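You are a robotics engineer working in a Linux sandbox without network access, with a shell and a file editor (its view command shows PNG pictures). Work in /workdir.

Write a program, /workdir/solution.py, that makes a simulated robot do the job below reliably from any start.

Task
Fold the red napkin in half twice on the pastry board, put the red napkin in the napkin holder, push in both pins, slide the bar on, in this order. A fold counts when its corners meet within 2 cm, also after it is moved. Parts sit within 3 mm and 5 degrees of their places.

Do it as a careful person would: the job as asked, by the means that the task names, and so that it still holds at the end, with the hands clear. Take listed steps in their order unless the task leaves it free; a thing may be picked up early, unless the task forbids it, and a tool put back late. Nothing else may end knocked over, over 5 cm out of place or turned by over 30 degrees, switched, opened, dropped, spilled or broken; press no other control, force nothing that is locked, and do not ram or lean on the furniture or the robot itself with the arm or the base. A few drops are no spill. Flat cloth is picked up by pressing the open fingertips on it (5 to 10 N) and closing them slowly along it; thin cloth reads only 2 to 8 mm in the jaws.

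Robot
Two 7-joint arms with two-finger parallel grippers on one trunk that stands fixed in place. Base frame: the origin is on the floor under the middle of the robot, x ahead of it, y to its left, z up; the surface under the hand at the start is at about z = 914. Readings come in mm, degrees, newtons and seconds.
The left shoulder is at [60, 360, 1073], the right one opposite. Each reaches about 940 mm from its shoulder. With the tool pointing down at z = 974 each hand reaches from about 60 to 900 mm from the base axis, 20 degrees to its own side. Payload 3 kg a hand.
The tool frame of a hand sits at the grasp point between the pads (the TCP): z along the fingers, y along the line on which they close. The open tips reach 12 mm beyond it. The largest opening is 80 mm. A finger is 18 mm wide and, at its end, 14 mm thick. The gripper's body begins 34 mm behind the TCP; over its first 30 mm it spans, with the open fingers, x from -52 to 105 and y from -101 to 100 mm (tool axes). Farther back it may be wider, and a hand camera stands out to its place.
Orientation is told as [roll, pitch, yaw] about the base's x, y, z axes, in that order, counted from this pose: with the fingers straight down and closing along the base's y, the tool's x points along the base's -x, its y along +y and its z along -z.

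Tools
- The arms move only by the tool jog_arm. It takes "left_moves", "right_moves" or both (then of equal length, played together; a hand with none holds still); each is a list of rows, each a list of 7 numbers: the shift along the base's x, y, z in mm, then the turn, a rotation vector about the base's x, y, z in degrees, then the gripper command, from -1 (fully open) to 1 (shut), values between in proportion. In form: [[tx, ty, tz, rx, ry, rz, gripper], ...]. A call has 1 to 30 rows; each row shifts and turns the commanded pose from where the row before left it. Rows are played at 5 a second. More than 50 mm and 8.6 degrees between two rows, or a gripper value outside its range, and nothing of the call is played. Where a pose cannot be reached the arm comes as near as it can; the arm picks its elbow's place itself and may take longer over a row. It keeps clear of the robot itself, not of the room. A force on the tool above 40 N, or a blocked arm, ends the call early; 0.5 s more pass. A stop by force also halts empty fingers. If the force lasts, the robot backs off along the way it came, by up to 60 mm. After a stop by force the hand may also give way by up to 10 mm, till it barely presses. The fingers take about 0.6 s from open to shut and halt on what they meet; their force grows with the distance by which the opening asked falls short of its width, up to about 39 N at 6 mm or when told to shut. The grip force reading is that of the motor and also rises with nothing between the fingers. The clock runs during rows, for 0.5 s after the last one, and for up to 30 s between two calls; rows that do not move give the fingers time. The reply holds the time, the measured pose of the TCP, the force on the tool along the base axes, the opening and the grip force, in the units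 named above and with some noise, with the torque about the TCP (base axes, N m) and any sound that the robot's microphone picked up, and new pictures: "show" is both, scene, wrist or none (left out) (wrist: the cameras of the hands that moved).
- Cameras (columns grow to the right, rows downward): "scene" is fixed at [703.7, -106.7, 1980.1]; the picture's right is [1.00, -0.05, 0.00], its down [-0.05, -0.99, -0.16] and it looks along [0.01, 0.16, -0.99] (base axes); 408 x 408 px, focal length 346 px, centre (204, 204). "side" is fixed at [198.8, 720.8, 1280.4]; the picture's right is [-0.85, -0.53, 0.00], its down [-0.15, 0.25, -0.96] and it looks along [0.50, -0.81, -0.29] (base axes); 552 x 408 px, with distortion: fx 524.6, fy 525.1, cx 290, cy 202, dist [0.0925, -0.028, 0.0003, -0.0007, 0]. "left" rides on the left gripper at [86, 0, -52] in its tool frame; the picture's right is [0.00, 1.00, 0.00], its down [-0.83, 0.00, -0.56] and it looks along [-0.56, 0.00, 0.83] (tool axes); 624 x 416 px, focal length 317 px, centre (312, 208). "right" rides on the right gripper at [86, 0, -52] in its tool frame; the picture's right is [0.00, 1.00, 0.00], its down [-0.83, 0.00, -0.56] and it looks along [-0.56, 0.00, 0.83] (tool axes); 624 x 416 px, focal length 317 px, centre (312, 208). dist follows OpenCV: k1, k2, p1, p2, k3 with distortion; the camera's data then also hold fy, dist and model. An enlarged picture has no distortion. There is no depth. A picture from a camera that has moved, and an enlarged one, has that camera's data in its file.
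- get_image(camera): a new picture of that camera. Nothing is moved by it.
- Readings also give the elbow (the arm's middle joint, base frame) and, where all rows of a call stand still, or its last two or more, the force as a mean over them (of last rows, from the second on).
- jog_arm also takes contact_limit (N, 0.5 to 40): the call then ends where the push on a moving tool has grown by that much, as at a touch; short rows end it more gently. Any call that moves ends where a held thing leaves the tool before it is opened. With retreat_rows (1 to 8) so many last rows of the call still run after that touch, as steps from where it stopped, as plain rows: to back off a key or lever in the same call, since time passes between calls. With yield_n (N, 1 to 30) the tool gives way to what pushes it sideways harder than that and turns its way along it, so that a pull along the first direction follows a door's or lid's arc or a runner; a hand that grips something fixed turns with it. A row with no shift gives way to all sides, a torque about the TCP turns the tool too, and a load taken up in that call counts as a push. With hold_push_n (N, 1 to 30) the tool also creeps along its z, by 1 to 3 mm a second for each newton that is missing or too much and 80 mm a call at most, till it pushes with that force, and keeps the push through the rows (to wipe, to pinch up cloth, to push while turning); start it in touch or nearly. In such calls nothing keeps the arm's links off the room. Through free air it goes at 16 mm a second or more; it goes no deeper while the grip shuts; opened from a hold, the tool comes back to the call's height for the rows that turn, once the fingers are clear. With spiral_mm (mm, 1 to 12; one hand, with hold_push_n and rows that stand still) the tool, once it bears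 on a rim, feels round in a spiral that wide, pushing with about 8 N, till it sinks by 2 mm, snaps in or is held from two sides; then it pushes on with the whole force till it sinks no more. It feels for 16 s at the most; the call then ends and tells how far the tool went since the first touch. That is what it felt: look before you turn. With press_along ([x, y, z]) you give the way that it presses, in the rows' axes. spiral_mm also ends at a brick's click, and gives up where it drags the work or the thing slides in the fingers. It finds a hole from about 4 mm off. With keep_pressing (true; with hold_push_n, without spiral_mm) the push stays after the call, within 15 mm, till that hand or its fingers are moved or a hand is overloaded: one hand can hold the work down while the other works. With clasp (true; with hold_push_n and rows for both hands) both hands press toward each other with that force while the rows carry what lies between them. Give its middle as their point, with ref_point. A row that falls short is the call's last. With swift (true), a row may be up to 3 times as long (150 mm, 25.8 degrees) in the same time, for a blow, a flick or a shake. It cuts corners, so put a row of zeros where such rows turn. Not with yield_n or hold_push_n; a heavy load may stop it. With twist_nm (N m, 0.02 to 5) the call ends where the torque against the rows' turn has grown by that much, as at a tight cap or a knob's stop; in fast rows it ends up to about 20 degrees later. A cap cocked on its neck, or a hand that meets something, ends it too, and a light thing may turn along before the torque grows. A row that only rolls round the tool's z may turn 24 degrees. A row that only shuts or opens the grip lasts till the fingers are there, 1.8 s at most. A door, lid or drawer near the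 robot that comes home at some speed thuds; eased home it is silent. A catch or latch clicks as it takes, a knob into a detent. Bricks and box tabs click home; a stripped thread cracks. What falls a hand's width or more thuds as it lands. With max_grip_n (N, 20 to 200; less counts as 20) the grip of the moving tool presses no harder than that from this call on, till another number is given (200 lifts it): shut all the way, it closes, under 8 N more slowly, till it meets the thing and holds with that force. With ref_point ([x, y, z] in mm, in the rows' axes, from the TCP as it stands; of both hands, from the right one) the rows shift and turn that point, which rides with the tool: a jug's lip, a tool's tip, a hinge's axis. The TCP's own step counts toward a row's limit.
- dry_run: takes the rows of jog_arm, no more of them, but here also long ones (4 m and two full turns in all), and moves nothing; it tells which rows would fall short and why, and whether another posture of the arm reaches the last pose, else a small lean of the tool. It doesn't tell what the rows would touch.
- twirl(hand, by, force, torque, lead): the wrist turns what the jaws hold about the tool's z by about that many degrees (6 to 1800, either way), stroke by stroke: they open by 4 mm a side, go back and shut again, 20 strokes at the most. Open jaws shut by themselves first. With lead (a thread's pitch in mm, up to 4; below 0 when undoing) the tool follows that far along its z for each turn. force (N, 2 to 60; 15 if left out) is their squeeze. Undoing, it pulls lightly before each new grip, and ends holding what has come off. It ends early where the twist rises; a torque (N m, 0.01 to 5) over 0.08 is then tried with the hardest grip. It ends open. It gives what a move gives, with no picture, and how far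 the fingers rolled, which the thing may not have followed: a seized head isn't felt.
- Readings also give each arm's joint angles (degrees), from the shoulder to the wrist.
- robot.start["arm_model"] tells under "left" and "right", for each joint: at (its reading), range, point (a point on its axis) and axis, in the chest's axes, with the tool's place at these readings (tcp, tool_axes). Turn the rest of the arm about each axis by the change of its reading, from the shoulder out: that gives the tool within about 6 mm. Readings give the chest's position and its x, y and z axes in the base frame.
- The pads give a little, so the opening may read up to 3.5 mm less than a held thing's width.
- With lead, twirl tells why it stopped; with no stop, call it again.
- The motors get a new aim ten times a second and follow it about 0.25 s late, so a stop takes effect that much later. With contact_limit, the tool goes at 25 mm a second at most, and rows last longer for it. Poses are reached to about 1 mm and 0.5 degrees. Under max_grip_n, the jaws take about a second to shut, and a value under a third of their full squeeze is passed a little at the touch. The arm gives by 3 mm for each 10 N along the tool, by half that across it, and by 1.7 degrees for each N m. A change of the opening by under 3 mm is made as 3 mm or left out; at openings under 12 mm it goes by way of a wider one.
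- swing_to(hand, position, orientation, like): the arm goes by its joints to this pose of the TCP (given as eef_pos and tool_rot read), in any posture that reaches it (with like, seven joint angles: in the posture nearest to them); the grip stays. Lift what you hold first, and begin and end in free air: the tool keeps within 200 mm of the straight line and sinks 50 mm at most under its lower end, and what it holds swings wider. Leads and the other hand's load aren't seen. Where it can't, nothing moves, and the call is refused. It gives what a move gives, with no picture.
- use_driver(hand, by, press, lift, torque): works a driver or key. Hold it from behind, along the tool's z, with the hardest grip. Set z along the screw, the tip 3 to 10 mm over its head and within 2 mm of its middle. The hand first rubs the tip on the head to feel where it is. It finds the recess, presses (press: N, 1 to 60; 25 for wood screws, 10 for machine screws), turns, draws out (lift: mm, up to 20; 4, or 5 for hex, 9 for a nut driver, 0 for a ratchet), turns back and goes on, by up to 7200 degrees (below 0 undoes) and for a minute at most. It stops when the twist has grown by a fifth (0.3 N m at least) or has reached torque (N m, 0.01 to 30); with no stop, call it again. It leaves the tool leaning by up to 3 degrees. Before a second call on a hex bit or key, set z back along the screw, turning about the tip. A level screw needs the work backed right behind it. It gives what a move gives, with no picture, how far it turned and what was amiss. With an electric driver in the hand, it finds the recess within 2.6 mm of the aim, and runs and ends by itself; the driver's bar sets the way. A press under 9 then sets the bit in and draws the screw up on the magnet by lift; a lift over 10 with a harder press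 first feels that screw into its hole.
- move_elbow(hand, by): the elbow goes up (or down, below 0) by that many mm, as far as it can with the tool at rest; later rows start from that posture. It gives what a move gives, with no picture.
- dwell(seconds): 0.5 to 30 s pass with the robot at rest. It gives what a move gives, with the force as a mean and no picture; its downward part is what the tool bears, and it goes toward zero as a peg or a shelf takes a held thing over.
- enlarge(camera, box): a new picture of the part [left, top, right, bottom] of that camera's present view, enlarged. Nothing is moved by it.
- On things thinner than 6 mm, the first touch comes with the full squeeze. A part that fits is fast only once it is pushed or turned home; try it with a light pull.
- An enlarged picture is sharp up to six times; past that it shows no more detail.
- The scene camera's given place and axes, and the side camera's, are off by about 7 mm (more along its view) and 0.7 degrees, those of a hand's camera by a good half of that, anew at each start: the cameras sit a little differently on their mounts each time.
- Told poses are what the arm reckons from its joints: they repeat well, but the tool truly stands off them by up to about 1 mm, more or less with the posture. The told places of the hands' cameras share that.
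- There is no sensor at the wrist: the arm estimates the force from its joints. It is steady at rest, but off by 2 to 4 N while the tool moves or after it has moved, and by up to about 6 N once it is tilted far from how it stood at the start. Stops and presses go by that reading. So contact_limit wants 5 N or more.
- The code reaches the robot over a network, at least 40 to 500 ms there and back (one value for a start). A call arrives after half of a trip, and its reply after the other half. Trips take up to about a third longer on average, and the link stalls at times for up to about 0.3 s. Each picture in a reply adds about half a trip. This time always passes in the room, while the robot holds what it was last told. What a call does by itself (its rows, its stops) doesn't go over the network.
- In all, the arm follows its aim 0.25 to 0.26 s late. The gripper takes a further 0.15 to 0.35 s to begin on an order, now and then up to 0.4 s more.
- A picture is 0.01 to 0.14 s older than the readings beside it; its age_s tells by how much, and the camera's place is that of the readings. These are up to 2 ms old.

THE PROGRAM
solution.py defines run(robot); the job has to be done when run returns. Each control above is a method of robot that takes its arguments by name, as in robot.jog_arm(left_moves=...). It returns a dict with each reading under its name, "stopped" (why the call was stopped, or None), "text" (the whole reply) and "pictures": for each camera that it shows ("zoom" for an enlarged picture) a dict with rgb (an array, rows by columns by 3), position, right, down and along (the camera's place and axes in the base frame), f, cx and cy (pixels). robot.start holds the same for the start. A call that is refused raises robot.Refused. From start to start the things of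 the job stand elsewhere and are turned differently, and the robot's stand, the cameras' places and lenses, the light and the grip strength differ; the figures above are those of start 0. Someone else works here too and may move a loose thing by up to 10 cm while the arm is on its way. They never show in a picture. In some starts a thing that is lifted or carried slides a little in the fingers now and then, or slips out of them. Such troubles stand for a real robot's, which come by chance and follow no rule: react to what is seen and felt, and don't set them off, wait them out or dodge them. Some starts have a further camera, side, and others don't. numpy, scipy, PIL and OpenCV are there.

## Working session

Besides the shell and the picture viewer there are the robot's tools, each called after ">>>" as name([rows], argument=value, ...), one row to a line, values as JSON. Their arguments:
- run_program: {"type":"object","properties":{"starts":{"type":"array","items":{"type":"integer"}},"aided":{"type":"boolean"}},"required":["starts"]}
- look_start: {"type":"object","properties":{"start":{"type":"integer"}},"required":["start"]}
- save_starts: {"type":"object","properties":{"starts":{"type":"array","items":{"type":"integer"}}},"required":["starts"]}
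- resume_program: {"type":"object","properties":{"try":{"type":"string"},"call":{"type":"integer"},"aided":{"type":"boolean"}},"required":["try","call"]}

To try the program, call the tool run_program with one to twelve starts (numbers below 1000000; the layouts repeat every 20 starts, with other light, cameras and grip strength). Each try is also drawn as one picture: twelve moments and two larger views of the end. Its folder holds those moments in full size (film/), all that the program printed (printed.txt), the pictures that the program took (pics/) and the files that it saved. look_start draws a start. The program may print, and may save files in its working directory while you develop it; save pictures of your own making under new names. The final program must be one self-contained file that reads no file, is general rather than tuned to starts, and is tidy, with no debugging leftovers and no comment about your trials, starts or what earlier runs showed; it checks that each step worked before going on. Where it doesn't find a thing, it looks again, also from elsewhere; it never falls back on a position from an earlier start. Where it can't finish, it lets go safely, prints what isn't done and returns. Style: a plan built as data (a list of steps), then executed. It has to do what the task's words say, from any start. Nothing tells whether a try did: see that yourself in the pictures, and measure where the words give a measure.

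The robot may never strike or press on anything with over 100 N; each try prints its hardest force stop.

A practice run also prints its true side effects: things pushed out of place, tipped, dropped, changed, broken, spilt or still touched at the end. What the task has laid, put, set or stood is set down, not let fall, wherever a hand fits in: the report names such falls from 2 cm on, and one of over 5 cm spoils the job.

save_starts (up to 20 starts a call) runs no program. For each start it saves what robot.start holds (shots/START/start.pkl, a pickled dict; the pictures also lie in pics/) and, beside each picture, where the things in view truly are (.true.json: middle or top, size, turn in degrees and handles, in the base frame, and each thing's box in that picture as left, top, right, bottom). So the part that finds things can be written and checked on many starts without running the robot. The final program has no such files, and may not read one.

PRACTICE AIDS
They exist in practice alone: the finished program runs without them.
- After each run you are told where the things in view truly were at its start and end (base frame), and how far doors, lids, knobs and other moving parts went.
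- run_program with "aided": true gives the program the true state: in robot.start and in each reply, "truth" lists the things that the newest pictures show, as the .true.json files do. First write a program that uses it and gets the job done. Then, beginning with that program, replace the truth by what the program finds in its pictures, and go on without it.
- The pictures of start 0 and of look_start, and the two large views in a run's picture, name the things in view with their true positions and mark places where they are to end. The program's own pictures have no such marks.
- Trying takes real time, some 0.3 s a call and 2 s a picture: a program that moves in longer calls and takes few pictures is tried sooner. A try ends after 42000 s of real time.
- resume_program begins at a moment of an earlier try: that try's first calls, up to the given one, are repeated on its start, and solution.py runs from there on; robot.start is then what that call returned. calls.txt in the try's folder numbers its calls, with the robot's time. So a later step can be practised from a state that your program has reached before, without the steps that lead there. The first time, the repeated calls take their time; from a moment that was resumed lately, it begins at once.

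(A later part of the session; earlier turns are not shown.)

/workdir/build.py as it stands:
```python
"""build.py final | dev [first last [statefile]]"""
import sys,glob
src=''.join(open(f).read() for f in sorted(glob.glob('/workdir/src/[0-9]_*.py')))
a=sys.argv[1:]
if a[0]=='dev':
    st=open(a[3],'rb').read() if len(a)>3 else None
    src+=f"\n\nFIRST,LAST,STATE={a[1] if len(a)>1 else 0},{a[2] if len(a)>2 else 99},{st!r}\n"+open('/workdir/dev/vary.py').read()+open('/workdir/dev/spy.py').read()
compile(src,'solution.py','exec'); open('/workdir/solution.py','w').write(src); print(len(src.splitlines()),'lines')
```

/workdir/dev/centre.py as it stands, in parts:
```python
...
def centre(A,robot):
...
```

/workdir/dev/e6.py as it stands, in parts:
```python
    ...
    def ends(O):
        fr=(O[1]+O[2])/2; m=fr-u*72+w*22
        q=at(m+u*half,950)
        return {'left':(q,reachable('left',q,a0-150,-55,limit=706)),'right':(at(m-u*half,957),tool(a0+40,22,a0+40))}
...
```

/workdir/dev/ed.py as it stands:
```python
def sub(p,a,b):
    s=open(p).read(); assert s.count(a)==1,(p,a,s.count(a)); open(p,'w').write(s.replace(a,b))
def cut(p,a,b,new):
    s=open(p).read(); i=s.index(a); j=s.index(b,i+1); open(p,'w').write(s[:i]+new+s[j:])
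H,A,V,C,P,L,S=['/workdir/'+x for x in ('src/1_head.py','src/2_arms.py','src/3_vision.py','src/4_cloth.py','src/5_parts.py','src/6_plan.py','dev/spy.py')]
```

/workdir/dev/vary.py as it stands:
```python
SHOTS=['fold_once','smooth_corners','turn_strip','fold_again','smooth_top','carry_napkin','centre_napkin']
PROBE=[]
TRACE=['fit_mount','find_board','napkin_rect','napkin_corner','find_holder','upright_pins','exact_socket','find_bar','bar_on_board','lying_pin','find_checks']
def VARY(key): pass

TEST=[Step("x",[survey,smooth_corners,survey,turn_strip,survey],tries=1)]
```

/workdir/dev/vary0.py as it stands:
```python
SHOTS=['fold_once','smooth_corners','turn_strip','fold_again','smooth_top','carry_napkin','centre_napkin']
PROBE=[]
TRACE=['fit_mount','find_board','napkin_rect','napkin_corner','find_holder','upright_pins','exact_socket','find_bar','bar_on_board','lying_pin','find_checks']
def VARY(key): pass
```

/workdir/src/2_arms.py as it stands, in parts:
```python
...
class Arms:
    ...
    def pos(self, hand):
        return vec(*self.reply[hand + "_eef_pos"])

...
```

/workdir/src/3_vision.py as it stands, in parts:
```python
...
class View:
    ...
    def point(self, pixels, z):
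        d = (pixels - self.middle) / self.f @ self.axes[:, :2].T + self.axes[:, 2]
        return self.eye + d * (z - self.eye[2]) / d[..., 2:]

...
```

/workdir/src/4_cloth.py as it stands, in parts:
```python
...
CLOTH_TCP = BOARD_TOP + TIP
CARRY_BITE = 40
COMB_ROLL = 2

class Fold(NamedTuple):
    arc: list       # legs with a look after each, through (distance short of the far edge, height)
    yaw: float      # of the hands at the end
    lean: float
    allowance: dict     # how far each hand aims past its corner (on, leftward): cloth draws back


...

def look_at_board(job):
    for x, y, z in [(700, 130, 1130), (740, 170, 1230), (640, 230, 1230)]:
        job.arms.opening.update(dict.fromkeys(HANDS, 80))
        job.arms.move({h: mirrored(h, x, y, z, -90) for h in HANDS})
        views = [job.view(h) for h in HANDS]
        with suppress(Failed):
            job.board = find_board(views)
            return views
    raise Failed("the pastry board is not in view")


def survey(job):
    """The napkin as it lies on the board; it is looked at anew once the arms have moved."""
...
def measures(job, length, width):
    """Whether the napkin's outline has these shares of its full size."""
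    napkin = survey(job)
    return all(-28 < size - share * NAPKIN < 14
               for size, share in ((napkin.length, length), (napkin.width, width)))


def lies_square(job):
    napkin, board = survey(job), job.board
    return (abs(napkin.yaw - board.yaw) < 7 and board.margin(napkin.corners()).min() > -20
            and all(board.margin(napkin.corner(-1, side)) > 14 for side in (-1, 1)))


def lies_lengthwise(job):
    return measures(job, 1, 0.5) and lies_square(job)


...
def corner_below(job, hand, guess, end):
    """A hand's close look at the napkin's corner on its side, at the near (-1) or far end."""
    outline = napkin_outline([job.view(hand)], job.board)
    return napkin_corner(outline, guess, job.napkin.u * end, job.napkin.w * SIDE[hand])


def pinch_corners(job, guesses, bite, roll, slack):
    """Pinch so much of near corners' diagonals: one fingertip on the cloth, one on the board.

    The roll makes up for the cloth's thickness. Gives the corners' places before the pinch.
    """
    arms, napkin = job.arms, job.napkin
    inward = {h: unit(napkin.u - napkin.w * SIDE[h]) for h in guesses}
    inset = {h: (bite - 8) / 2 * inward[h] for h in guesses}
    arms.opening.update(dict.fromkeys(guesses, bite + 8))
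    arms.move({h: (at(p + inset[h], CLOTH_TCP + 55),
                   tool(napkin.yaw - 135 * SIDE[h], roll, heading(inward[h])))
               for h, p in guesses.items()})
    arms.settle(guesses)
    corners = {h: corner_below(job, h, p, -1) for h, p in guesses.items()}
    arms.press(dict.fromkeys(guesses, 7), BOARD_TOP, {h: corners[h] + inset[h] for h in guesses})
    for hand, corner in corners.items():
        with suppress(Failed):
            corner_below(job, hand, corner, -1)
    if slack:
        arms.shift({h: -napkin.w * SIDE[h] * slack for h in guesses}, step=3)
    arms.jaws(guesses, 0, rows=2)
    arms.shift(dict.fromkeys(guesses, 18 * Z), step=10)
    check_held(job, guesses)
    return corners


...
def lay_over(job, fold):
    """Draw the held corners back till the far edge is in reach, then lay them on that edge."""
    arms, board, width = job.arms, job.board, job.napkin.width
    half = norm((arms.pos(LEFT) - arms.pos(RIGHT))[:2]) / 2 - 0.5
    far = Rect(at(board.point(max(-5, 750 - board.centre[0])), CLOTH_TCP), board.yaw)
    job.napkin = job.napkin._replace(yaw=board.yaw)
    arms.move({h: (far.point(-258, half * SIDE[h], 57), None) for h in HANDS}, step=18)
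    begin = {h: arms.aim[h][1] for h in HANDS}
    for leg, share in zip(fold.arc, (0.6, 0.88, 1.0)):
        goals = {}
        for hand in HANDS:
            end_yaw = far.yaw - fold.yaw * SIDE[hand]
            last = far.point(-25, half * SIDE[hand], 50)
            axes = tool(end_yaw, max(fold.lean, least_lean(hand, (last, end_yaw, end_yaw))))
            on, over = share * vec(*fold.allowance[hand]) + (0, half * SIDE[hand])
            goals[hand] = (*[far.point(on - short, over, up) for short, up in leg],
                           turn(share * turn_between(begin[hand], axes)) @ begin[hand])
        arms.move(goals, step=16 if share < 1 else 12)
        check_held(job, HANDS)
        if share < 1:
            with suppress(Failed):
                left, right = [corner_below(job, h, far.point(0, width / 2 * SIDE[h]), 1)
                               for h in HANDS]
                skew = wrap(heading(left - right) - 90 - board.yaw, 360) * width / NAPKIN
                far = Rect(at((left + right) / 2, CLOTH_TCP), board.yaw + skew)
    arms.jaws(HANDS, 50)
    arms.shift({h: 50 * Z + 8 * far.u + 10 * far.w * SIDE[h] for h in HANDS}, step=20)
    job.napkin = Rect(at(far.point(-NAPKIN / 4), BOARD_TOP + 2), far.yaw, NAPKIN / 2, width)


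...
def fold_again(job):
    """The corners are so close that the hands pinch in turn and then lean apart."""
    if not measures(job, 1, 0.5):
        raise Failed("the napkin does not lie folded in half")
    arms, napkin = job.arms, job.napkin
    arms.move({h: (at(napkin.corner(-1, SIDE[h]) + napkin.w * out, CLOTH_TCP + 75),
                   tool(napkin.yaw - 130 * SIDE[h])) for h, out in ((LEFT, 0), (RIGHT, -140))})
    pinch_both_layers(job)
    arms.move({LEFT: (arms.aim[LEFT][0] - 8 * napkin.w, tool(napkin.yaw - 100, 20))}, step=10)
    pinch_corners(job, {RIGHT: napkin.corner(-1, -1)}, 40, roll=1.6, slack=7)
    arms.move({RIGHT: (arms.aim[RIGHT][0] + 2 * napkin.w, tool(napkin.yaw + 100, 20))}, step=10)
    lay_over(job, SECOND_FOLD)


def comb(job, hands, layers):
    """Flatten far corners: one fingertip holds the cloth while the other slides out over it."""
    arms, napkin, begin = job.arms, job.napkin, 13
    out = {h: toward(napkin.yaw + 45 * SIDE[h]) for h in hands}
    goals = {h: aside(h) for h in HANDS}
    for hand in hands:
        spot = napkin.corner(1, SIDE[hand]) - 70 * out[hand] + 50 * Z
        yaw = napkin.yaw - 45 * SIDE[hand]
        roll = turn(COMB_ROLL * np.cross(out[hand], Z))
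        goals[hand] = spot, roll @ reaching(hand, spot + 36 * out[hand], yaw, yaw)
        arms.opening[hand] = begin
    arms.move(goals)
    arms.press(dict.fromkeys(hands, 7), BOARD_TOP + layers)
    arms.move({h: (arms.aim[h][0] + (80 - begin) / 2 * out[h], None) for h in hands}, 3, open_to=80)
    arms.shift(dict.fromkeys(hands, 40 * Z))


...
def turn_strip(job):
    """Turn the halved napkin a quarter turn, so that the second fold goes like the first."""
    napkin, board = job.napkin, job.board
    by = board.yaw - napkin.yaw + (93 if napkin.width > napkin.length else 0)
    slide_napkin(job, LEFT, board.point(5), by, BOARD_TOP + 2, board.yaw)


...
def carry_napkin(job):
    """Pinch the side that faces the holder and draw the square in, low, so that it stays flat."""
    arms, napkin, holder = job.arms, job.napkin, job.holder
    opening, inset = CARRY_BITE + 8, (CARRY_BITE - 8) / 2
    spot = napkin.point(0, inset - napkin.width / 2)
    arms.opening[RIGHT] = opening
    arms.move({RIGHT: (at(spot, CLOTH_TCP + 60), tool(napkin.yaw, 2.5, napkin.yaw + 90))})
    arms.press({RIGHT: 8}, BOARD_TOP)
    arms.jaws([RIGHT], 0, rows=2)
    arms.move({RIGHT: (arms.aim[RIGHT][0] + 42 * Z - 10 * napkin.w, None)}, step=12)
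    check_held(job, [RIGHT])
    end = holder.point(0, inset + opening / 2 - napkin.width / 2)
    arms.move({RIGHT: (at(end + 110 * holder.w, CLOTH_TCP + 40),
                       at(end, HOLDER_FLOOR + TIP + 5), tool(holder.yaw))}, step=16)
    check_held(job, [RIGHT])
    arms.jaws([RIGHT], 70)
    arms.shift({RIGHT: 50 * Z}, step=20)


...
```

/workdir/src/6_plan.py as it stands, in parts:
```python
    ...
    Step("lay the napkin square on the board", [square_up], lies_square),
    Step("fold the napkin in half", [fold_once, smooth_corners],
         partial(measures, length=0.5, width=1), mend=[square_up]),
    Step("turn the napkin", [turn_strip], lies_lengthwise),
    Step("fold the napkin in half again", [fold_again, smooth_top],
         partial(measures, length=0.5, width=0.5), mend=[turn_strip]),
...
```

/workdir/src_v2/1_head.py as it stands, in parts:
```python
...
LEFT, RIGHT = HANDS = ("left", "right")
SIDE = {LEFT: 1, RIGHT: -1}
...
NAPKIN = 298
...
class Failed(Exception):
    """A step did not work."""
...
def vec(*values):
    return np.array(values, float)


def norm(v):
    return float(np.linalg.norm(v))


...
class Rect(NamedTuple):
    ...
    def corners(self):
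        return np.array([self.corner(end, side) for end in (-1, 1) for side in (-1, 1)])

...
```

```bash
cd /workdir && grep -E "^(VARY|RES|FAIL|END)|>>" runs/016*/log.txt | cut -c10-170 | head -120; cat dev/tab.py dev/top.py dev/lib.py; ls runs
```

```text
start20/log.txt:VARY 0 40 1
start20/log.txt:RES fold_once 03 -10,-5,5 12 -22,19,15
start20/log.txt:RES smooth_corners 03 -1,2,0 12 -8,8,3
start20/log.txt:RES turn_strip 03 -2,-1,0 12 -10,-7,4
start20/log.txt:RES bare 1.0 
start20/log.txt:RES fold_again spread 58 12,-3,15 -10,-6,1 0,0,0 -45,-14,10
start20/log.txt:RES smooth_top spread 34 16,8,5 -14,-8,0 0,0,0 -9,13,14
start20/log.txt:   >> left hand out of reach, approached as far as the arm can: row 6 (row 6: the arm is stretched; short by 7.0 mm and 0.0 degrees)
start20/log.txt:FAIL pat_corners Failed('a hand fell short of its goal') 
start20/log.txt:RES pat_corners spread 34 16,8,5 -14,-8,0 0,0,0 -9,13,14
start20/log.txt:   >> left hand out of reach, approached as far as the arm can: row 1 (row 1: the arm is stretched; short by 9.0 mm and 0.0 degrees)
start20/log.txt:RES carry_napkin spread 31 17,-1,10 -11,-9,0 0,0,0 -8,-2,21
start20/log.txt:RES centre_napkin spread 30 18,-1,9 -10,-8,0 0,0,0 -7,-2,21
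start20/log.txt:END real 1947
start24/log.txt:VARY 4 40 1
start24/log.txt:RES fold_once 03 -9,-11,11 12 -30,22,13
start24/log.txt:RES smooth_corners 03 0,0,3 12 -3,2,11
start24/log.txt:RES turn_strip 03 0,0,4 12 -3,-2,11
start24/log.txt:RES bare 1.0 
start24/log.txt:RES fold_again spread 23 -1,19,6 -2,-1,1 0,0,0 -17,15,5
start24/log.txt:RES smooth_top spread 27 3,18,0 0,-1,1 0,0,0 -15,22,1
start24/log.txt:RES pat_corners spread 29 2,19,0 -1,0,1 0,0,0 -16,24,1
start24/log.txt:RES carry_napkin spread 29 1,19,0 1,-2,0 0,0,0 -15,22,1
start24/log.txt:RES centre_napkin spread 28 1,18,0 0,-2,0 0,0,0 -14,22,1
start24/log.txt:END real 2085
start27/log.txt:VARY 7 30 2
start27/log.txt:   >> stopped in row 1 (right hand): the held thing left the tool; the commanded pose is now the measured one
start27/log.txt:RES fold_once 03 0,-8,1 12 -41,21,15
start27/log.txt:RES smooth_corners 03 3,-3,1 12 -9,5,15
start27/log.txt:RES turn_strip 03 2,2,1 12 -9,-5,15
start27/log.txt:RES turn_strip 03 2,2,1 12 -10,-5,15
start27/log.txt:RES turn_strip 03 2,2,1 12 -10,-5,15
start27/log.txt:END real 888
start29/log.txt:VARY 9 30 1
start29/log.txt:RES fold_once 03 -12,-16,12 12 -28,22,8
start29/log.txt:RES smooth_corners 03 -2,-1,6 12 -7,7,17
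start29/log.txt:RES turn_strip 03 1,-2,6 12 -7,-6,17
start29/log.txt:RES bare 1.0 
start29/log.txt:RES fold_again spread 34 4,9,0 -5,0,11 0,0,0 -16,-17,8
start29/log.txt:RES smooth_top spread 50 20,34,0 -1,0,0 0,0,0 -5,50,1
start29/log.txt:RES pat_corners spread 51 20,34,0 -1,0,0 0,0,0 -4,51,1
start29/log.txt:RES turn_strip spread 51 -34,20,0 0,0,0 0,0,0 -51,-4,1
start29/log.txt:FAIL fold_again Failed('the napkin does not lie folded in half') 
start29/log.txt:RES fold_again spread 51 -34,20,0 0,0,0 0,0,0 -51,-4,1
start29/log.txt:RES turn_strip spread 51 -32,23,0 0,-1,0 0,0,0 -51,0,1
start29/log.txt:FAIL fold_again Failed('the napkin does not lie folded in half') 
start29/log.txt:RES fold_again spread 51 -32,23,0 0,-1,0 0,0,0 -51,0,1
start29/log.txt:END real 1747
start30/log.txt:VARY 10 40 2
start30/log.txt:RES fold_once 03 -9,-16,12 12 -23,17,14
start30/log.txt:RES smooth_corners 03 0,0,5 12 -4,5,14
start30/log.txt:RES turn_strip 03 0,0,4 12 -6,-4,14
start30/log.txt:RES bare 1.0 
start30/log.txt:RES fold_again spread 21 1,5,10 -4,0,7 0,0,0 -13,-10,6
start30/log.txt:RES smooth_top spread 15 2,6,3 -2,0,2 0,0,0 -13,4,5
start30/log.txt:RES pat_corners spread 15 2,6,3 -2,0,2 0,0,0 -13,4,5
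start30/log.txt:RES carry_napkin spread 15 4,-1,5 -2,-1,5 0,0,0 -11,-2,7
start30/log.txt:RES centre_napkin spread 15 4,-2,5 -2,-2,5 0,0,0 -11,-2,7
start30/log.txt:END real 1893
start32/log.txt:VARY 12 40 1
start32/log.txt:   >> stopped in row 1 (left hand): the held thing left the tool; the commanded pose is now the measured one
start32/log.txt:RES fold_once 03 -10,-11,6 12 -22,11,13
start32/log.txt:RES smooth_corners 03 -1,-1,1 12 -3,1,7
start32/log.txt:RES turn_strip 03 1,-1,1 12 -1,-3,7
start32/log.txt:RES bare 1.0 
start32/log.txt:RES fold_again spread 27 2,-2,19 -1,-2,1 0,0,0 -17,-16,13
start32/log.txt:RES smooth_top spread 16 5,4,10 0,-2,1 0,0,0 -3,-3,15
start32/log.txt:RES pat_corners spread 13 5,4,9 0,-2,0 0,0,0 -4,-4,12
start32/log.txt:RES carry_napkin spread 16 6,-1,11 0,-2,1 0,0,0 -4,-7,14
start32/log.txt:RES centre_napkin spread 15 6,-2,11 0,-3,1 0,0,0 -4,-7,13
start32/log.txt:END real 1768
start33/log.txt:VARY 13 30 1
start33/log.txt:RES fold_once 03 -9,-10,1 12 -20,9,11
start33/log.txt:RES smooth_corners 03 2,-1,0 12 -12,4,1
start33/log.txt:RES turn_strip 03 1,1,0 12 -8,-10,1
start33/log.txt:RES bare 1.0 forced
start33/log.txt:FAIL fold_again Failed('the lower layer stays behind') 
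start33/log.txt:RES fold_again 03 2,2,0 12 -8,-10,1
start33/log.txt:   >> stopped in row 6 (left hand): the force on the tool changed by as much as was asked; the commanded pose now lies on the row's line, as far 
start33/log.txt:RES turn_strip 03 1,7,2 12 -7,-11,1
start33/log.txt:RES bare 1.0 
start33/log.txt:RES fold_again spread 40 -18,16,31 -9,-8,0 0,0,0 -26,6,18
start33/log.txt:RES smooth_top spread 61 -1,50,6 -12,-10,0 0,0,0 -17,46,9
start33/log.txt:RES pat_corners spread 62 0,51,5 -12,-10,0 0,0,0 -16,47,9
start33/log.txt:RES turn_strip spread 63 -51,5,5 9,-14,0 0,0,0 -48,-11,9
start33/log.txt:FAIL fold_again Failed('the napkin does not lie folded in half') 
start33/log.txt:RES fold_again spread 63 -51,5,5 9,-14,0 0,0,0 -48,-11,9
start33/log.txt:END real 1866
start34/log.txt:VARY 14 40 2
start34/log.txt:RES fold_once 03 -13,-4,1 12 -22,18,13
start34/log.txt:RES smooth_corners 03 -4,0,1 12 -9,9,2
start34/log.txt:RES turn_strip 03 -1,-3,1 12 -11,-8,2
start34/log.txt:RES bare 1.0 forced
start34/log.txt:FAIL fold_again Failed('the lower layer stays behind') 
start34/log.txt:RES fold_again 03 -1,1,18 12 -12,-6,2
start34/log.txt:   >> stopped in row 6 (left hand): the force on the tool changed by as much as was asked; the commanded pose now lies on the row's line, as far 
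start34/log.txt:RES turn_strip 03 0,-5,21 12 -11,-7,2
start34/log.txt:RES bare 1.0 
start34/log.txt:FAIL fold_again Failed('the right hand holds nothing') 
start34/log.txt:RES fold_again 03 -2,-6,24 12 -12,-7,2
start34/log.txt:   >> stopped in row 6 (left hand): the force on the tool changed by as much as was asked; the commanded pose now lies on the row's line, as far 
start34/log.txt:RES turn_strip 03 -11,8,10 12 -12,-7,2
start34/log.txt:RES bare 1.0 
start34/log.txt:RES fold_again spread 41 -13,24,17 -12,-7,0 0,0,0 -37,3,18
start34/log.txt:RES smooth_top spread 44 2,30,4 -12,-11,0 0,0,0 -9,28,11
start34/log.txt:   >> left hand out of reach, approached as far as the arm can: row 6 (row 6: the arm is stretched; short by 21.0 mm and 0.0 degrees)
start34/log.txt:FAIL pat_corners Failed('a hand fell short of its goal') 
start34/log.txt:RES pat_corners spread 44 2,30,4 -12,-11,0 0,0,0 -9,28,11
start34/log.txt:   >> left hand out of reach, approached as far as the arm can: row 1 (row 1: the arm is stretched; short by 11.0 mm and 0.0 degrees)
start34/log.txt:RES carry_napkin spread 38 -1,23,4 -10,-14,0 0,0,0 -13,21,12
start34/log.txt:RES centre_napkin spread 39 2,23,5 -12,-13,0 0,0,0 -10,22,12
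start34/log.txt:END real 2622
start35/log.txt:VARY 15 30 2
start35/log.txt:RES fold_once 03 -4,-22,18 12 -31,22,13
start35/log.txt:RES smooth_corners 03 26,-4,7 12 5,14,16
start35/log.txt:RES turn_strip 03 6,27,6 12 -14,7,16
start35/log.txt:RES bare 0.2652777777777778 
start35/log.txt:FAIL fold_again Failed('the lower layer stays behind') 
start35/log.txt:RES fold_again 03 27,-2,20 12 -14,9,16
start35/log.txt:   >> stopped in row 6 (left hand): the force on the tool changed by as much as was asked; the commanded pose now lies on the row's line, as far 
import re,glob,sys,numpy as np
np.set_printoptions(precision=0,suppress=True,linewidth=220)
def f(v): return ','.join(f'{x:.0f}' for x in v)
def nap(l): return np.array([[float(x) for x in c.split(',')] for c in l.split()[3:7]])
def hands(l): return {h:np.array([float(x) for x in p.split(',')]) for h,p in re.findall(r'\| ([lr]) ([-0-9.,]+)',l)}
act,(ia,ib),(ja,jb)=sys.argv[2],*{'fold_again':((0,3),(2,2)),'fold_once':((0,1),(3,2))}[sys.argv[2]]
for d in sorted(glob.glob(sys.argv[1])):
    t=open(d+'/log.txt').read()
    for seg in re.findall(r'ACT '+act+r'\n(.*?)RES '+act,t,re.S):
        if 'FAIL ' in seg: continue
        L=seg.splitlines(); rel=[i for i,l in enumerate(L) if len(re.findall(r' g(49|50)\.\d',l))==2]
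        if not rel: continue
        i=rel[-2] if len(rel)>1 else rel[-1]; H=hands(L[i]); C=[eval(l.split('napkin_corner')[1]) for l in L[:i] if '= napkin_corner' in l][-2:]
        N=[nap(l) for l in L if 'T red napkin' in l]; k=max(j for j in range(i) if 'T red napkin' in L[j]); M=nap(L[k]); Hm=[hands(l) for l in L[:k] if len(hands(l))==2][-1]
        E=N[-1]; hb='l' if act=='fold_again' else 'r'
        print(d[5:].replace('_start','/'),'gap',f"{np.linalg.norm(H['l']-H['r']):.0f}",'| held',f(M[ia]-Hm['l']),' ',f(M[ib]-Hm[hb]),'| meas-true',f((C[0]-M[ja])[:2]),f((C[1]-M[jb])[:2]),'| moved',f((E[ja]-M[ja])[:2]),'| hand-tgt',f((H['l']-E[ja])[:2]),f((H['r']-E[jb])[:2]),'| fell',f((E[ia]-H['l'])[:2]),' ',f((E[ib]-H[hb])[:2]))
exec(open('/workdir/dev/lib.py').read())
def top_img(views,c,size=(360,360),z=930,cell=0.7):
    a,b=np.meshgrid(np.arange(size[1]/2,-size[1]/2,-cell),np.arange(size[0]/2,-size[0]/2,-cell))
    P=np.dstack([c[0]+b,c[1]+a,np.full(a.shape,z)])
    out=np.zeros(P.shape,np.uint8); best=np.full(a.shape,np.inf)
    for v in views:
        u,w=v.pixel(P).astype(np.float32).transpose(2,0,1)
        im=cv2.remap(v.rgb,u,w,cv2.INTER_CUBIC); seen=cv2.remap(np.ones(v.rgb.shape[:2],np.uint8) if len(views)==1 else v.clear,u,w,cv2.INTER_NEAREST)>0
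        d=np.where(seen,np.linalg.norm(P-v.eye,axis=2),np.inf); out[d<best]=im[d<best]; best=np.minimum(best,d)
    out=np.clip(out*(200/np.percentile(out,98)),0,255).astype(np.uint8)[:,:,::-1].copy()
    for v in views:
        for t in true(v,'red napkin','own_corners'):
            for k,p in enumerate(t['own_corners']):
                q=(int((c[1]+size[1]/2-p[1])/cell),int((c[0]+size[0]/2-p[0])/cell))
                cv2.circle(out,q,2,[(255,0,0),(0,255,0),(0,255,255),(255,0,255)][k],-1)
    cv2.putText(out,views[0].name,(2,12),0,.45,(255,255,255),1)
    return out
def sheet(ims,n,f='v/g.png'):
    while len(ims)%n: ims.append(ims[0]*0)
    cv2.imwrite(f,np.vstack([np.hstack(ims[i:i+n]) for i in range(0,len(ims),n)]))
def surveys(d,size=(340,340),cell=0.8,pat=('survey','measures','lies_')):
    fs=[f for f in sorted(glob.glob(d+'/v*.pkl')) if any(p in f for p in pat)]; ims=[]
    for a,b in zip(fs[::2],fs[1::2]):
        vs=[load(a),load(b)]; ims.append(top_img(vs,true(vs[0],'red napkin')[0]['centre'],size,cell=cell))
    return ims
import sys,pickle,glob,time
exec(''.join(open(f).read() for f in sorted(glob.glob('/workdir/src/[0-9]_*.py'))).replace('    if best < 4','    global BEST; BEST=(best,bar)\n    if best < 4'))
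np.set_printoptions(precision=1,suppress=True,linewidth=200)
def load(f):
    d=pickle.load(open(f,'rb')); v=View(*d['args']); v.truth=d['truth'] or []; v.board=d['board'] and Rect(*d['board']); v.holder=d['holder'] and Rect(*d['holder']); v.pose=d['args'][1]; v.name=f.split('start')[1][:-4]; return v
def true(v,n,k='centre'): return [t for t in v.truth if t['name']==n and k in t]
def tr(f,*a,**k):
    try: return f(*a,**k)
    except Failed as e: return None
002_start0
003_start10
003_start13
003_start3
003_start5
004_start10
004_start13
004_start15
004_start17
004_start3
004_start5
005_start17
005_start3
005_start4
005_start9
006_start0
006_start1
006_start17
006_start4
007_start10
007_start13
007_start17
007_start19
008_start17
009_start17
010_start0
010_start1
010_start17
010_start4
011_start17
012_start0
012_start1
012_start17
012_start4
013_start0
013_start17
014_start20
014_start21
014_start24
014_start27
014_start29
014_start37
015_start22
015_start23
015_start25
015_start26
015_start28
015_start31
016_start20
016_start24
016_start27
016_start29
016_start30
016_start32
016_start33
016_start34
016_start35
016_start36
016_start38
016_start39
017_start36
```

```bash
cd /workdir && cp dev/vary0.py dev/vary.py && cat > /tmp/e.py <<'EOF'
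exec(open('dev/ed.py').read())
cut(C,'CARRY_BITE = 40','class Fold','\n\n')
sub(C,'CARRY_BITE + 8, (CARRY_BITE - 8) / 2','48, 16')
sub(C,'COMB_ROLL *','2 *')
cut(C,'    allowance: dict','def look_at_board','''    ends: dict      # how far past the arc's end and left of the middle each hand goes


FIRST_FOLD = Fold([[(175, 108), (145, 108)], [(118, 96), (72, 48)], [(30, 8)]], 45, 0,
                  {LEFT: (1, 127), RIGHT: (11, -133)})
SECOND_FOLD = Fold([[(175, 110), (145, 110)], [(128, 103), (75, 52)], [(35, 14)]], 65, 20,
                   {LEFT: (3, 58), RIGHT: (3, -52)})


''')
sub(C,'''    half = norm((arms.pos(LEFT) - arms.pos(RIGHT))[:2]) / 2 - 0.5
''','''    half = (fold.ends[LEFT][1] - fold.ends[RIGHT][1]) / 2
''')
sub(C,'''            on, over = share * vec(*fold.allowance[hand]) + (0, half * SIDE[hand])
''','''            on, over = share * vec(*fold.ends[hand]) + (0, (1 - share) * half * SIDE[hand])
''')
sub(C,'''    for hand, corner in corners.items():
        with suppress(Failed):
            corner_below(job, hand, corner, -1)
''','')
sub(C,'board.point(5), by','board.point(min(15, 828 - board.centre[0])), by')
sub(L,'[fold_once, smooth_corners]','[fold_once, survey, smooth_corners]')
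sub(L,'[fold_again, smooth_top]','[fold_again, survey, smooth_top]')
sub(C,'''    napkin, board = job.napkin, job.board
    by = board.yaw''','''    napkin, board = survey(job), job.board
    if abs(napkin.length - napkin.width) < NAPKIN / 4:
        raise Failed("the napkin does not lie folded in half")
    by = board.yaw''')
sub(C,'''    return measures(job, 1, 0.5) and lies_square(job)''','''    return lies_square(job) and job.napkin.length - job.napkin.width > NAPKIN / 4''')
sub(C,'''    if not measures(job, 1, 0.5):
        raise Failed("the napkin does not lie folded in half")
    arms, napkin = job.arms, job.napkin
''','''    if not lies_lengthwise(job):
        raise Failed("the napkin does not lie folded in half")
    arms, napkin = job.arms, job.napkin
''')
EOF
python3 /tmp/e.py && python3 dev/tab.py 'runs/016*' fold_once;  python3 dev/tab.py 'runs/016*' fold_again; grep -E "^(VARY|RES|FAIL|END)|>>" runs/016*3[5689]/log.txt | cut -c10-140 | grep -v pat_
```

```text
016/20 gap 263 | held -2,1,0   0,1,-13 | meas-true -2,1 1,-1 | moved -1,1 | hand-tgt -29,-20 -27,14 | fell 19,16   5,5
016/24 gap 261 | held 1,-2,-14   2,3,-12 | meas-true -1,1 -2,-1 | moved -1,-1 | hand-tgt -30,-16 -26,20 | fell 21,5   -4,2
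016/27 gap 259 | held -2,5,3   2,4,-14 | meas-true -0,-1 -4,-3 | moved -1,-4 | hand-tgt -26,-18 -54,16 | fell 26,10   13,5
016/29 gap 247 | held 1,-2,-14   0,2,-13 | meas-true -1,-0 -1,-2 | moved 0,4 | hand-tgt -29,-30 -26,20 | fell 17,14   -2,2
016/30 gap 261 | held 1,-2,-14   -2,-2,-14 | meas-true -0,1 -1,-1 | moved 0,0 | hand-tgt -28,-19 -26,18 | fell 19,3   3,-1
016/32 gap 259 | held -2,3,0   -1,-1,-13 | meas-true -1,-0 -2,-2 | moved 0,5 | hand-tgt -26,-29 -28,9 | fell 16,18   6,2
016/33 gap 262 | held 0,0,-13   1,1,-13 | meas-true 2,-0 -2,-5 | moved 0,-1 | hand-tgt -23,-23 -31,10 | fell 14,13   11,-1
016/34 gap 261 | held 1,-0,-13   1,1,-8 | meas-true -2,1 -1,0 | moved 0,0 | hand-tgt -31,-16 -24,19 | fell 18,12   2,-1
016/35 gap 262 | held 1,-2,-12   2,4,-13 | meas-true 0,-1 -3,-3 | moved 2,-1 | hand-tgt -30,-21 -34,16 | fell 26,-1   3,6
016/36 gap 262 | held -2,2,1   0,1,-12 | meas-true -1,2 -2,-3 | moved -2,-1 | hand-tgt -25,-20 -32,14 | fell 22,12   9,-8
016/38 gap 262 | held 3,-3,-13   1,2,-7 | meas-true -1,3 -2,0 | moved -2,0 | hand-tgt -27,-17 -28,18 | fell 21,9   8,-5
016/39 gap 264 | held 0,-0,-14   1,3,-12 | meas-true -1,-1 -4,-5 | moved 8,-6 | hand-tgt -35,-16 -33,15 | fell 29,0   10,-6
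016/20 gap 97 | held 4,-15,7   1,-7,-13 | meas-true 3,3 7,-145 | moved 6,-3 | hand-tgt -35,-14 -34,-111 | fell 47,10   -10,-0
016/24 gap 124 | held -2,4,11   -1,1,-0 | meas-true 9,4 -16,-147 | moved 6,-2 | hand-tgt -36,2 -46,-121 | fell 35,17   19,13
016/29 gap 92 | held -2,6,12   0,-1,0 | meas-true 7,1 -5,-146 | moved 10,-3 | hand-tgt -39,-15 -42,-108 | fell 43,24   23,-2
016/30 gap 101 | held -1,2,9   0,-4,-5 | meas-true 8,1 4,-146 | moved 1,0 | hand-tgt -28,-16 -26,-117 | fell 28,21   14,6
016/32 gap 95 | held 1,-3,12   2,-4,-12 | meas-true 7,1 16,-144 | moved 3,1 | hand-tgt -26,-20 -22,-115 | fell 28,18   10,4
016/33 gap 115 | held -6,10,8   -1,0,-2 | meas-true 0,5 -4,-146 | moved 4,1 | hand-tgt -38,-7 -37,-122 | fell 20,23   12,13
016/34 gap 107 | held -11,11,18   -0,1,-15 | meas-true 2,3 -8,-143 | moved 6,2 | hand-tgt -39,-11 -42,-118 | fell 26,35   2,14
016/39 gap 123 | held -3,6,8   2,-6,-9 | meas-true -1,2 5,-148 | moved 1,-1 | hand-tgt -33,-4 -29,-127 | fell 25,25   11,7
start35/log.txt:VARY 15 30 2
start35/log.txt:RES fold_once 03 -4,-22,18 12 -31,22,13
start35/log.txt:RES smooth_corners 03 26,-4,7 12 5,14,16
start35/log.txt:RES turn_strip 03 6,27,6 12 -14,7,16
start35/log.txt:RES bare 0.2652777777777778 
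start35/log.txt:FAIL fold_again Failed('the lower layer stays behind') 
start35/log.txt:RES fold_again 03 27,-2,20 12 -14,9,16
start35/log.txt:   >> stopped in row 6 (left hand): the force on the tool changed by as much as was asked; the commanded pose now l
start35/log.txt:RES turn_strip 03 10,17,12 12 -14,7,16
start35/log.txt:RES bare 0.11666666666666667 
start35/log.txt:FAIL fold_again Failed('the lower layer stays behind') 
start35/log.txt:RES fold_again 03 22,-21,29 12 -13,9,16
start35/log.txt:   >> stopped in row 6 (left hand): the force on the tool changed by as much as was asked; the commanded pose now l
start35/log.txt:RES turn_strip 03 11,11,6 12 -13,8,16
start35/log.txt:RES bare 1.0 
start35/log.txt:FAIL fold_again Failed("the napkin's corner is not where it was") 
start35/log.txt:RES fold_again 03 4,18,16 12 -13,9,16
start35/log.txt:   >> stopped in row 5 (left hand): the force on the tool changed by as much as was asked; the commanded pose now l
start35/log.txt:END real 1375
start36/log.txt:VARY 16 40 1
start36/log.txt:RES fold_once 03 -3,-8,1 12 -23,6,12
start36/log.txt:RES smooth_corners 03 4,-3,1 12 -11,3,1
start36/log.txt:RES turn_strip 03 2,3,1 12 -10,-7,1
start36/log.txt:RES turn_strip 03 2,3,1 12 -9,-7,1
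start36/log.txt:RES turn_strip 03 2,2,1 12 -10,-7,2
start36/log.txt:END real 782
start38/log.txt:VARY 18 40 2
start38/log.txt:RES fold_once 03 -6,-8,3 12 -20,13,12
start38/log.txt:RES smooth_corners 03 2,-1,3 12 -8,7,3
start38/log.txt:RES turn_strip 03 2,2,4 12 -11,-4,4
start38/log.txt:RES turn_strip 03 2,2,4 12 -11,-3,4
start38/log.txt:RES turn_strip 03 2,1,4 12 -10,-3,4
start38/log.txt:END real 771
start39/log.txt:VARY 19 30 2
start39/log.txt:RES fold_once 03 -6,-16,14 12 -23,9,10
start39/log.txt:RES smooth_corners 03 3,-5,8 12 -11,3,1
start39/log.txt:RES turn_strip 03 6,2,8 12 -6,-10,1
start39/log.txt:RES bare 1.0 
start39/log.txt:RES fold_again spread 30 -8,21,0 -7,-9,0 0,0,0 -22,3,12
start39/log.txt:RES smooth_top spread 42 1,27,0 -8,-14,0 0,0,0 -9,26,4
start39/log.txt:RES turn_strip spread 42 -27,3,0 13,-9,0 0,0,0 -26,-7,4
start39/log.txt:FAIL fold_again Failed('the napkin does not lie folded in half') 
start39/log.txt:RES fold_again spread 42 -27,3,0 13,-9,0 0,0,0 -26,-7,4
start39/log.txt:RES carry_napkin spread 42 -25,7,0 11,-7,0 0,0,0 -31,-11,4
start39/log.txt:RES centre_napkin spread 42 -25,6,0 11,-7,0 0,0,0 -31,-11,5
start39/log.txt:END real 2023
```

```bash
cd /workdir && sed -n '/ACT fold_once/,/RES fold_once/p' runs/016_start33/log.txt | cut -c1-210; cat dev/vary.py; python3 build.py dev 0 7
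```

```text
ACT fold_once
  #24 t=29.5/7 | l 614.1,110.7,994 r1,0,-132 F-1.2,0.9,0.8 g43.6 | r 629.7,-160.5,993.5 r-1,-0,138 F1.1,1.4,2.2 g43.9  
  #25 t=30.5/2 | l 613.4,109.6,993.1 r1,0,-132 F-0.8,0.4,0 g43.6 | r 629,-162,993.3 r-2,0,138 F-2.4,-0.7,0.7 g43.9  
  #26 t=31.3/2 | r 628.1,-161.4,992.3 r-1,-0,138 F0.5,1.3,1.4 g43.9  
  #27 t=32.2/3 | r 628.7,-161.8,993.2 r-1,0,138 F1.2,-0.2,1.4 g43.9  
    view v028_fold_once_l
    = napkin_corner [603.4, 124.0, 928.0]
    view v029_fold_once_r
    = napkin_corner [622.3, -174.6, 928.0]
  #30 t=34.1/4 | l 613.2,114.2,944.5 r1,0,-132 F0,0.6,-0.6 g43.6 | r 631.6,-163.9,944.8 r-1,0,138 F-2.9,-0.4,1.7 g43.9  
  #31 t=35.4/9 | l 613.5,114.2,939.2 r1,0,-132 F-1.3,1.7,5.6 g43.6 | r 631.7,-163.7,939.2 r-1,0,138 F-1.6,2,8.2 g43.9  
      T red napkin 604,123,926 622,-174,926 915,-157,926 900,136,926 top 934.0 open 0.99
    view v032_fold_once_l
    = napkin_corner [604.2, 125.0, 928.0]
    view v033_fold_once_r
    = napkin_corner [614.6, -179.7, 928.0]
  #34 t=37.3/15 | l 614.9,109.7,939.2 r1,0,-132 F-0.7,6.8,6.7 g43.9 | r 633,-159,939.1 r-1,0,138 F2.1,-1.4,7.6 g43.9  
  #35 t=39.1/19 | l 614.5,105.4,939.6 r2,0,-132 F0.6,-1.6,5.1 g1.7 | r 632.1,-155,939.6 r-2,0,138 F-0.3,4.2,7.9 g2.0  
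  #36 t=40.2/11 | l 613.2,105.8,953.9 r1,0,-132 F-1.8,-2.7,-1.4 g1.7 | r 630.8,-155.7,952.9 r-2,0,138 F1.1,2.6,0.7 g2.0  
  #37 t=42.5/23 | l 491.2,93.4,995.2 r1,0,-132 F1,-1,-0.8 g1.7 | r 509.4,-166.3,995.3 r-1,0,138 F1.2,1.5,0.9 g2.0  
  #38 t=45.0/31 | l 604.6,101.6,1046.2 r1,-0,-78 F-0.2,0.8,-0.8 g1.7 | r 628.8,-159.2,1046.5 r-1,-0,85 F1,1.1,-1.5 g2.0  
      T red napkin 605,101,1034 629,-158,1034 782,-165,927 732,127,927 top 1045.0 open 0.57
    view v039_fold_once_l
    = napkin_corner [733.3, 127.1, 928.0]
      T red napkin 604,101,1034 629,-158,1034 782,-165,927 732,127,927 top 1045.0 open 0.57
    view v040_fold_once_r
    = napkin_corner [781.3, -167.4, 928.0]
  #41 t=48.2/29 | l 666,97.8,986.9 r0,-0,-48 F-0.2,0.7,-0.9 g1.7 | r 717.3,-159.1,986.6 r-0,-0,64 F0.6,3.2,-0.6 g2.0  
      T red napkin 666,98,974 717,-158,974 790,-164,927 726,124,927 top 985.0 open 0.51
    view v042_fold_once_l
    = napkin_corner [727.5, 123.8, 928.0]
      T red napkin 666,98,974 718,-158,974 790,-164,927 726,124,927 top 985.0 open 0.51
    view v043_fold_once_r
    = napkin_corner [788.4, -168.6, 928.0]
  #44 t=50.7/19 | l 702.8,99.8,947 r0,-0,-34 F0.1,-1.2,0.6 g1.7 | r 766.7,-153.6,946.6 r0,-0,57 F0.3,3,-0.6 g2.0  
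  #45 t=52.4/11 | l 702.8,99.7,946.7 r0,-0,-34 F-0.6,0.7,-0.6 g50.2 | r 766.6,-154.6,946.7 r0,-0,57 F-1.1,-0.5,-0.1 g50.2  
  #46 t=53.6/3 | l 708.8,111.3,995.8 r0,-0,-34 F-1.7,1.5,0.3 g50.2 | r 777.4,-162.8,996.3 r0,-0,57 F-1,0.2,0.5 g50.2  
      T red napkin 717,113,928 778,-156,938 798,-165,927 726,123,927 top 938.0 open 0.51
RES fold_once 03 -9,-10,1 12 -20,9,11
SHOTS=['fold_once','smooth_corners','turn_strip','fold_again','smooth_top','carry_napkin','centre_napkin']
PROBE=[]
TRACE=['fit_mount','find_board','napkin_rect','napkin_corner','find_holder','upright_pins','exact_socket','find_bar','bar_on_board','lying_pin','find_checks']
def VARY(key): pass
1440 lines
```

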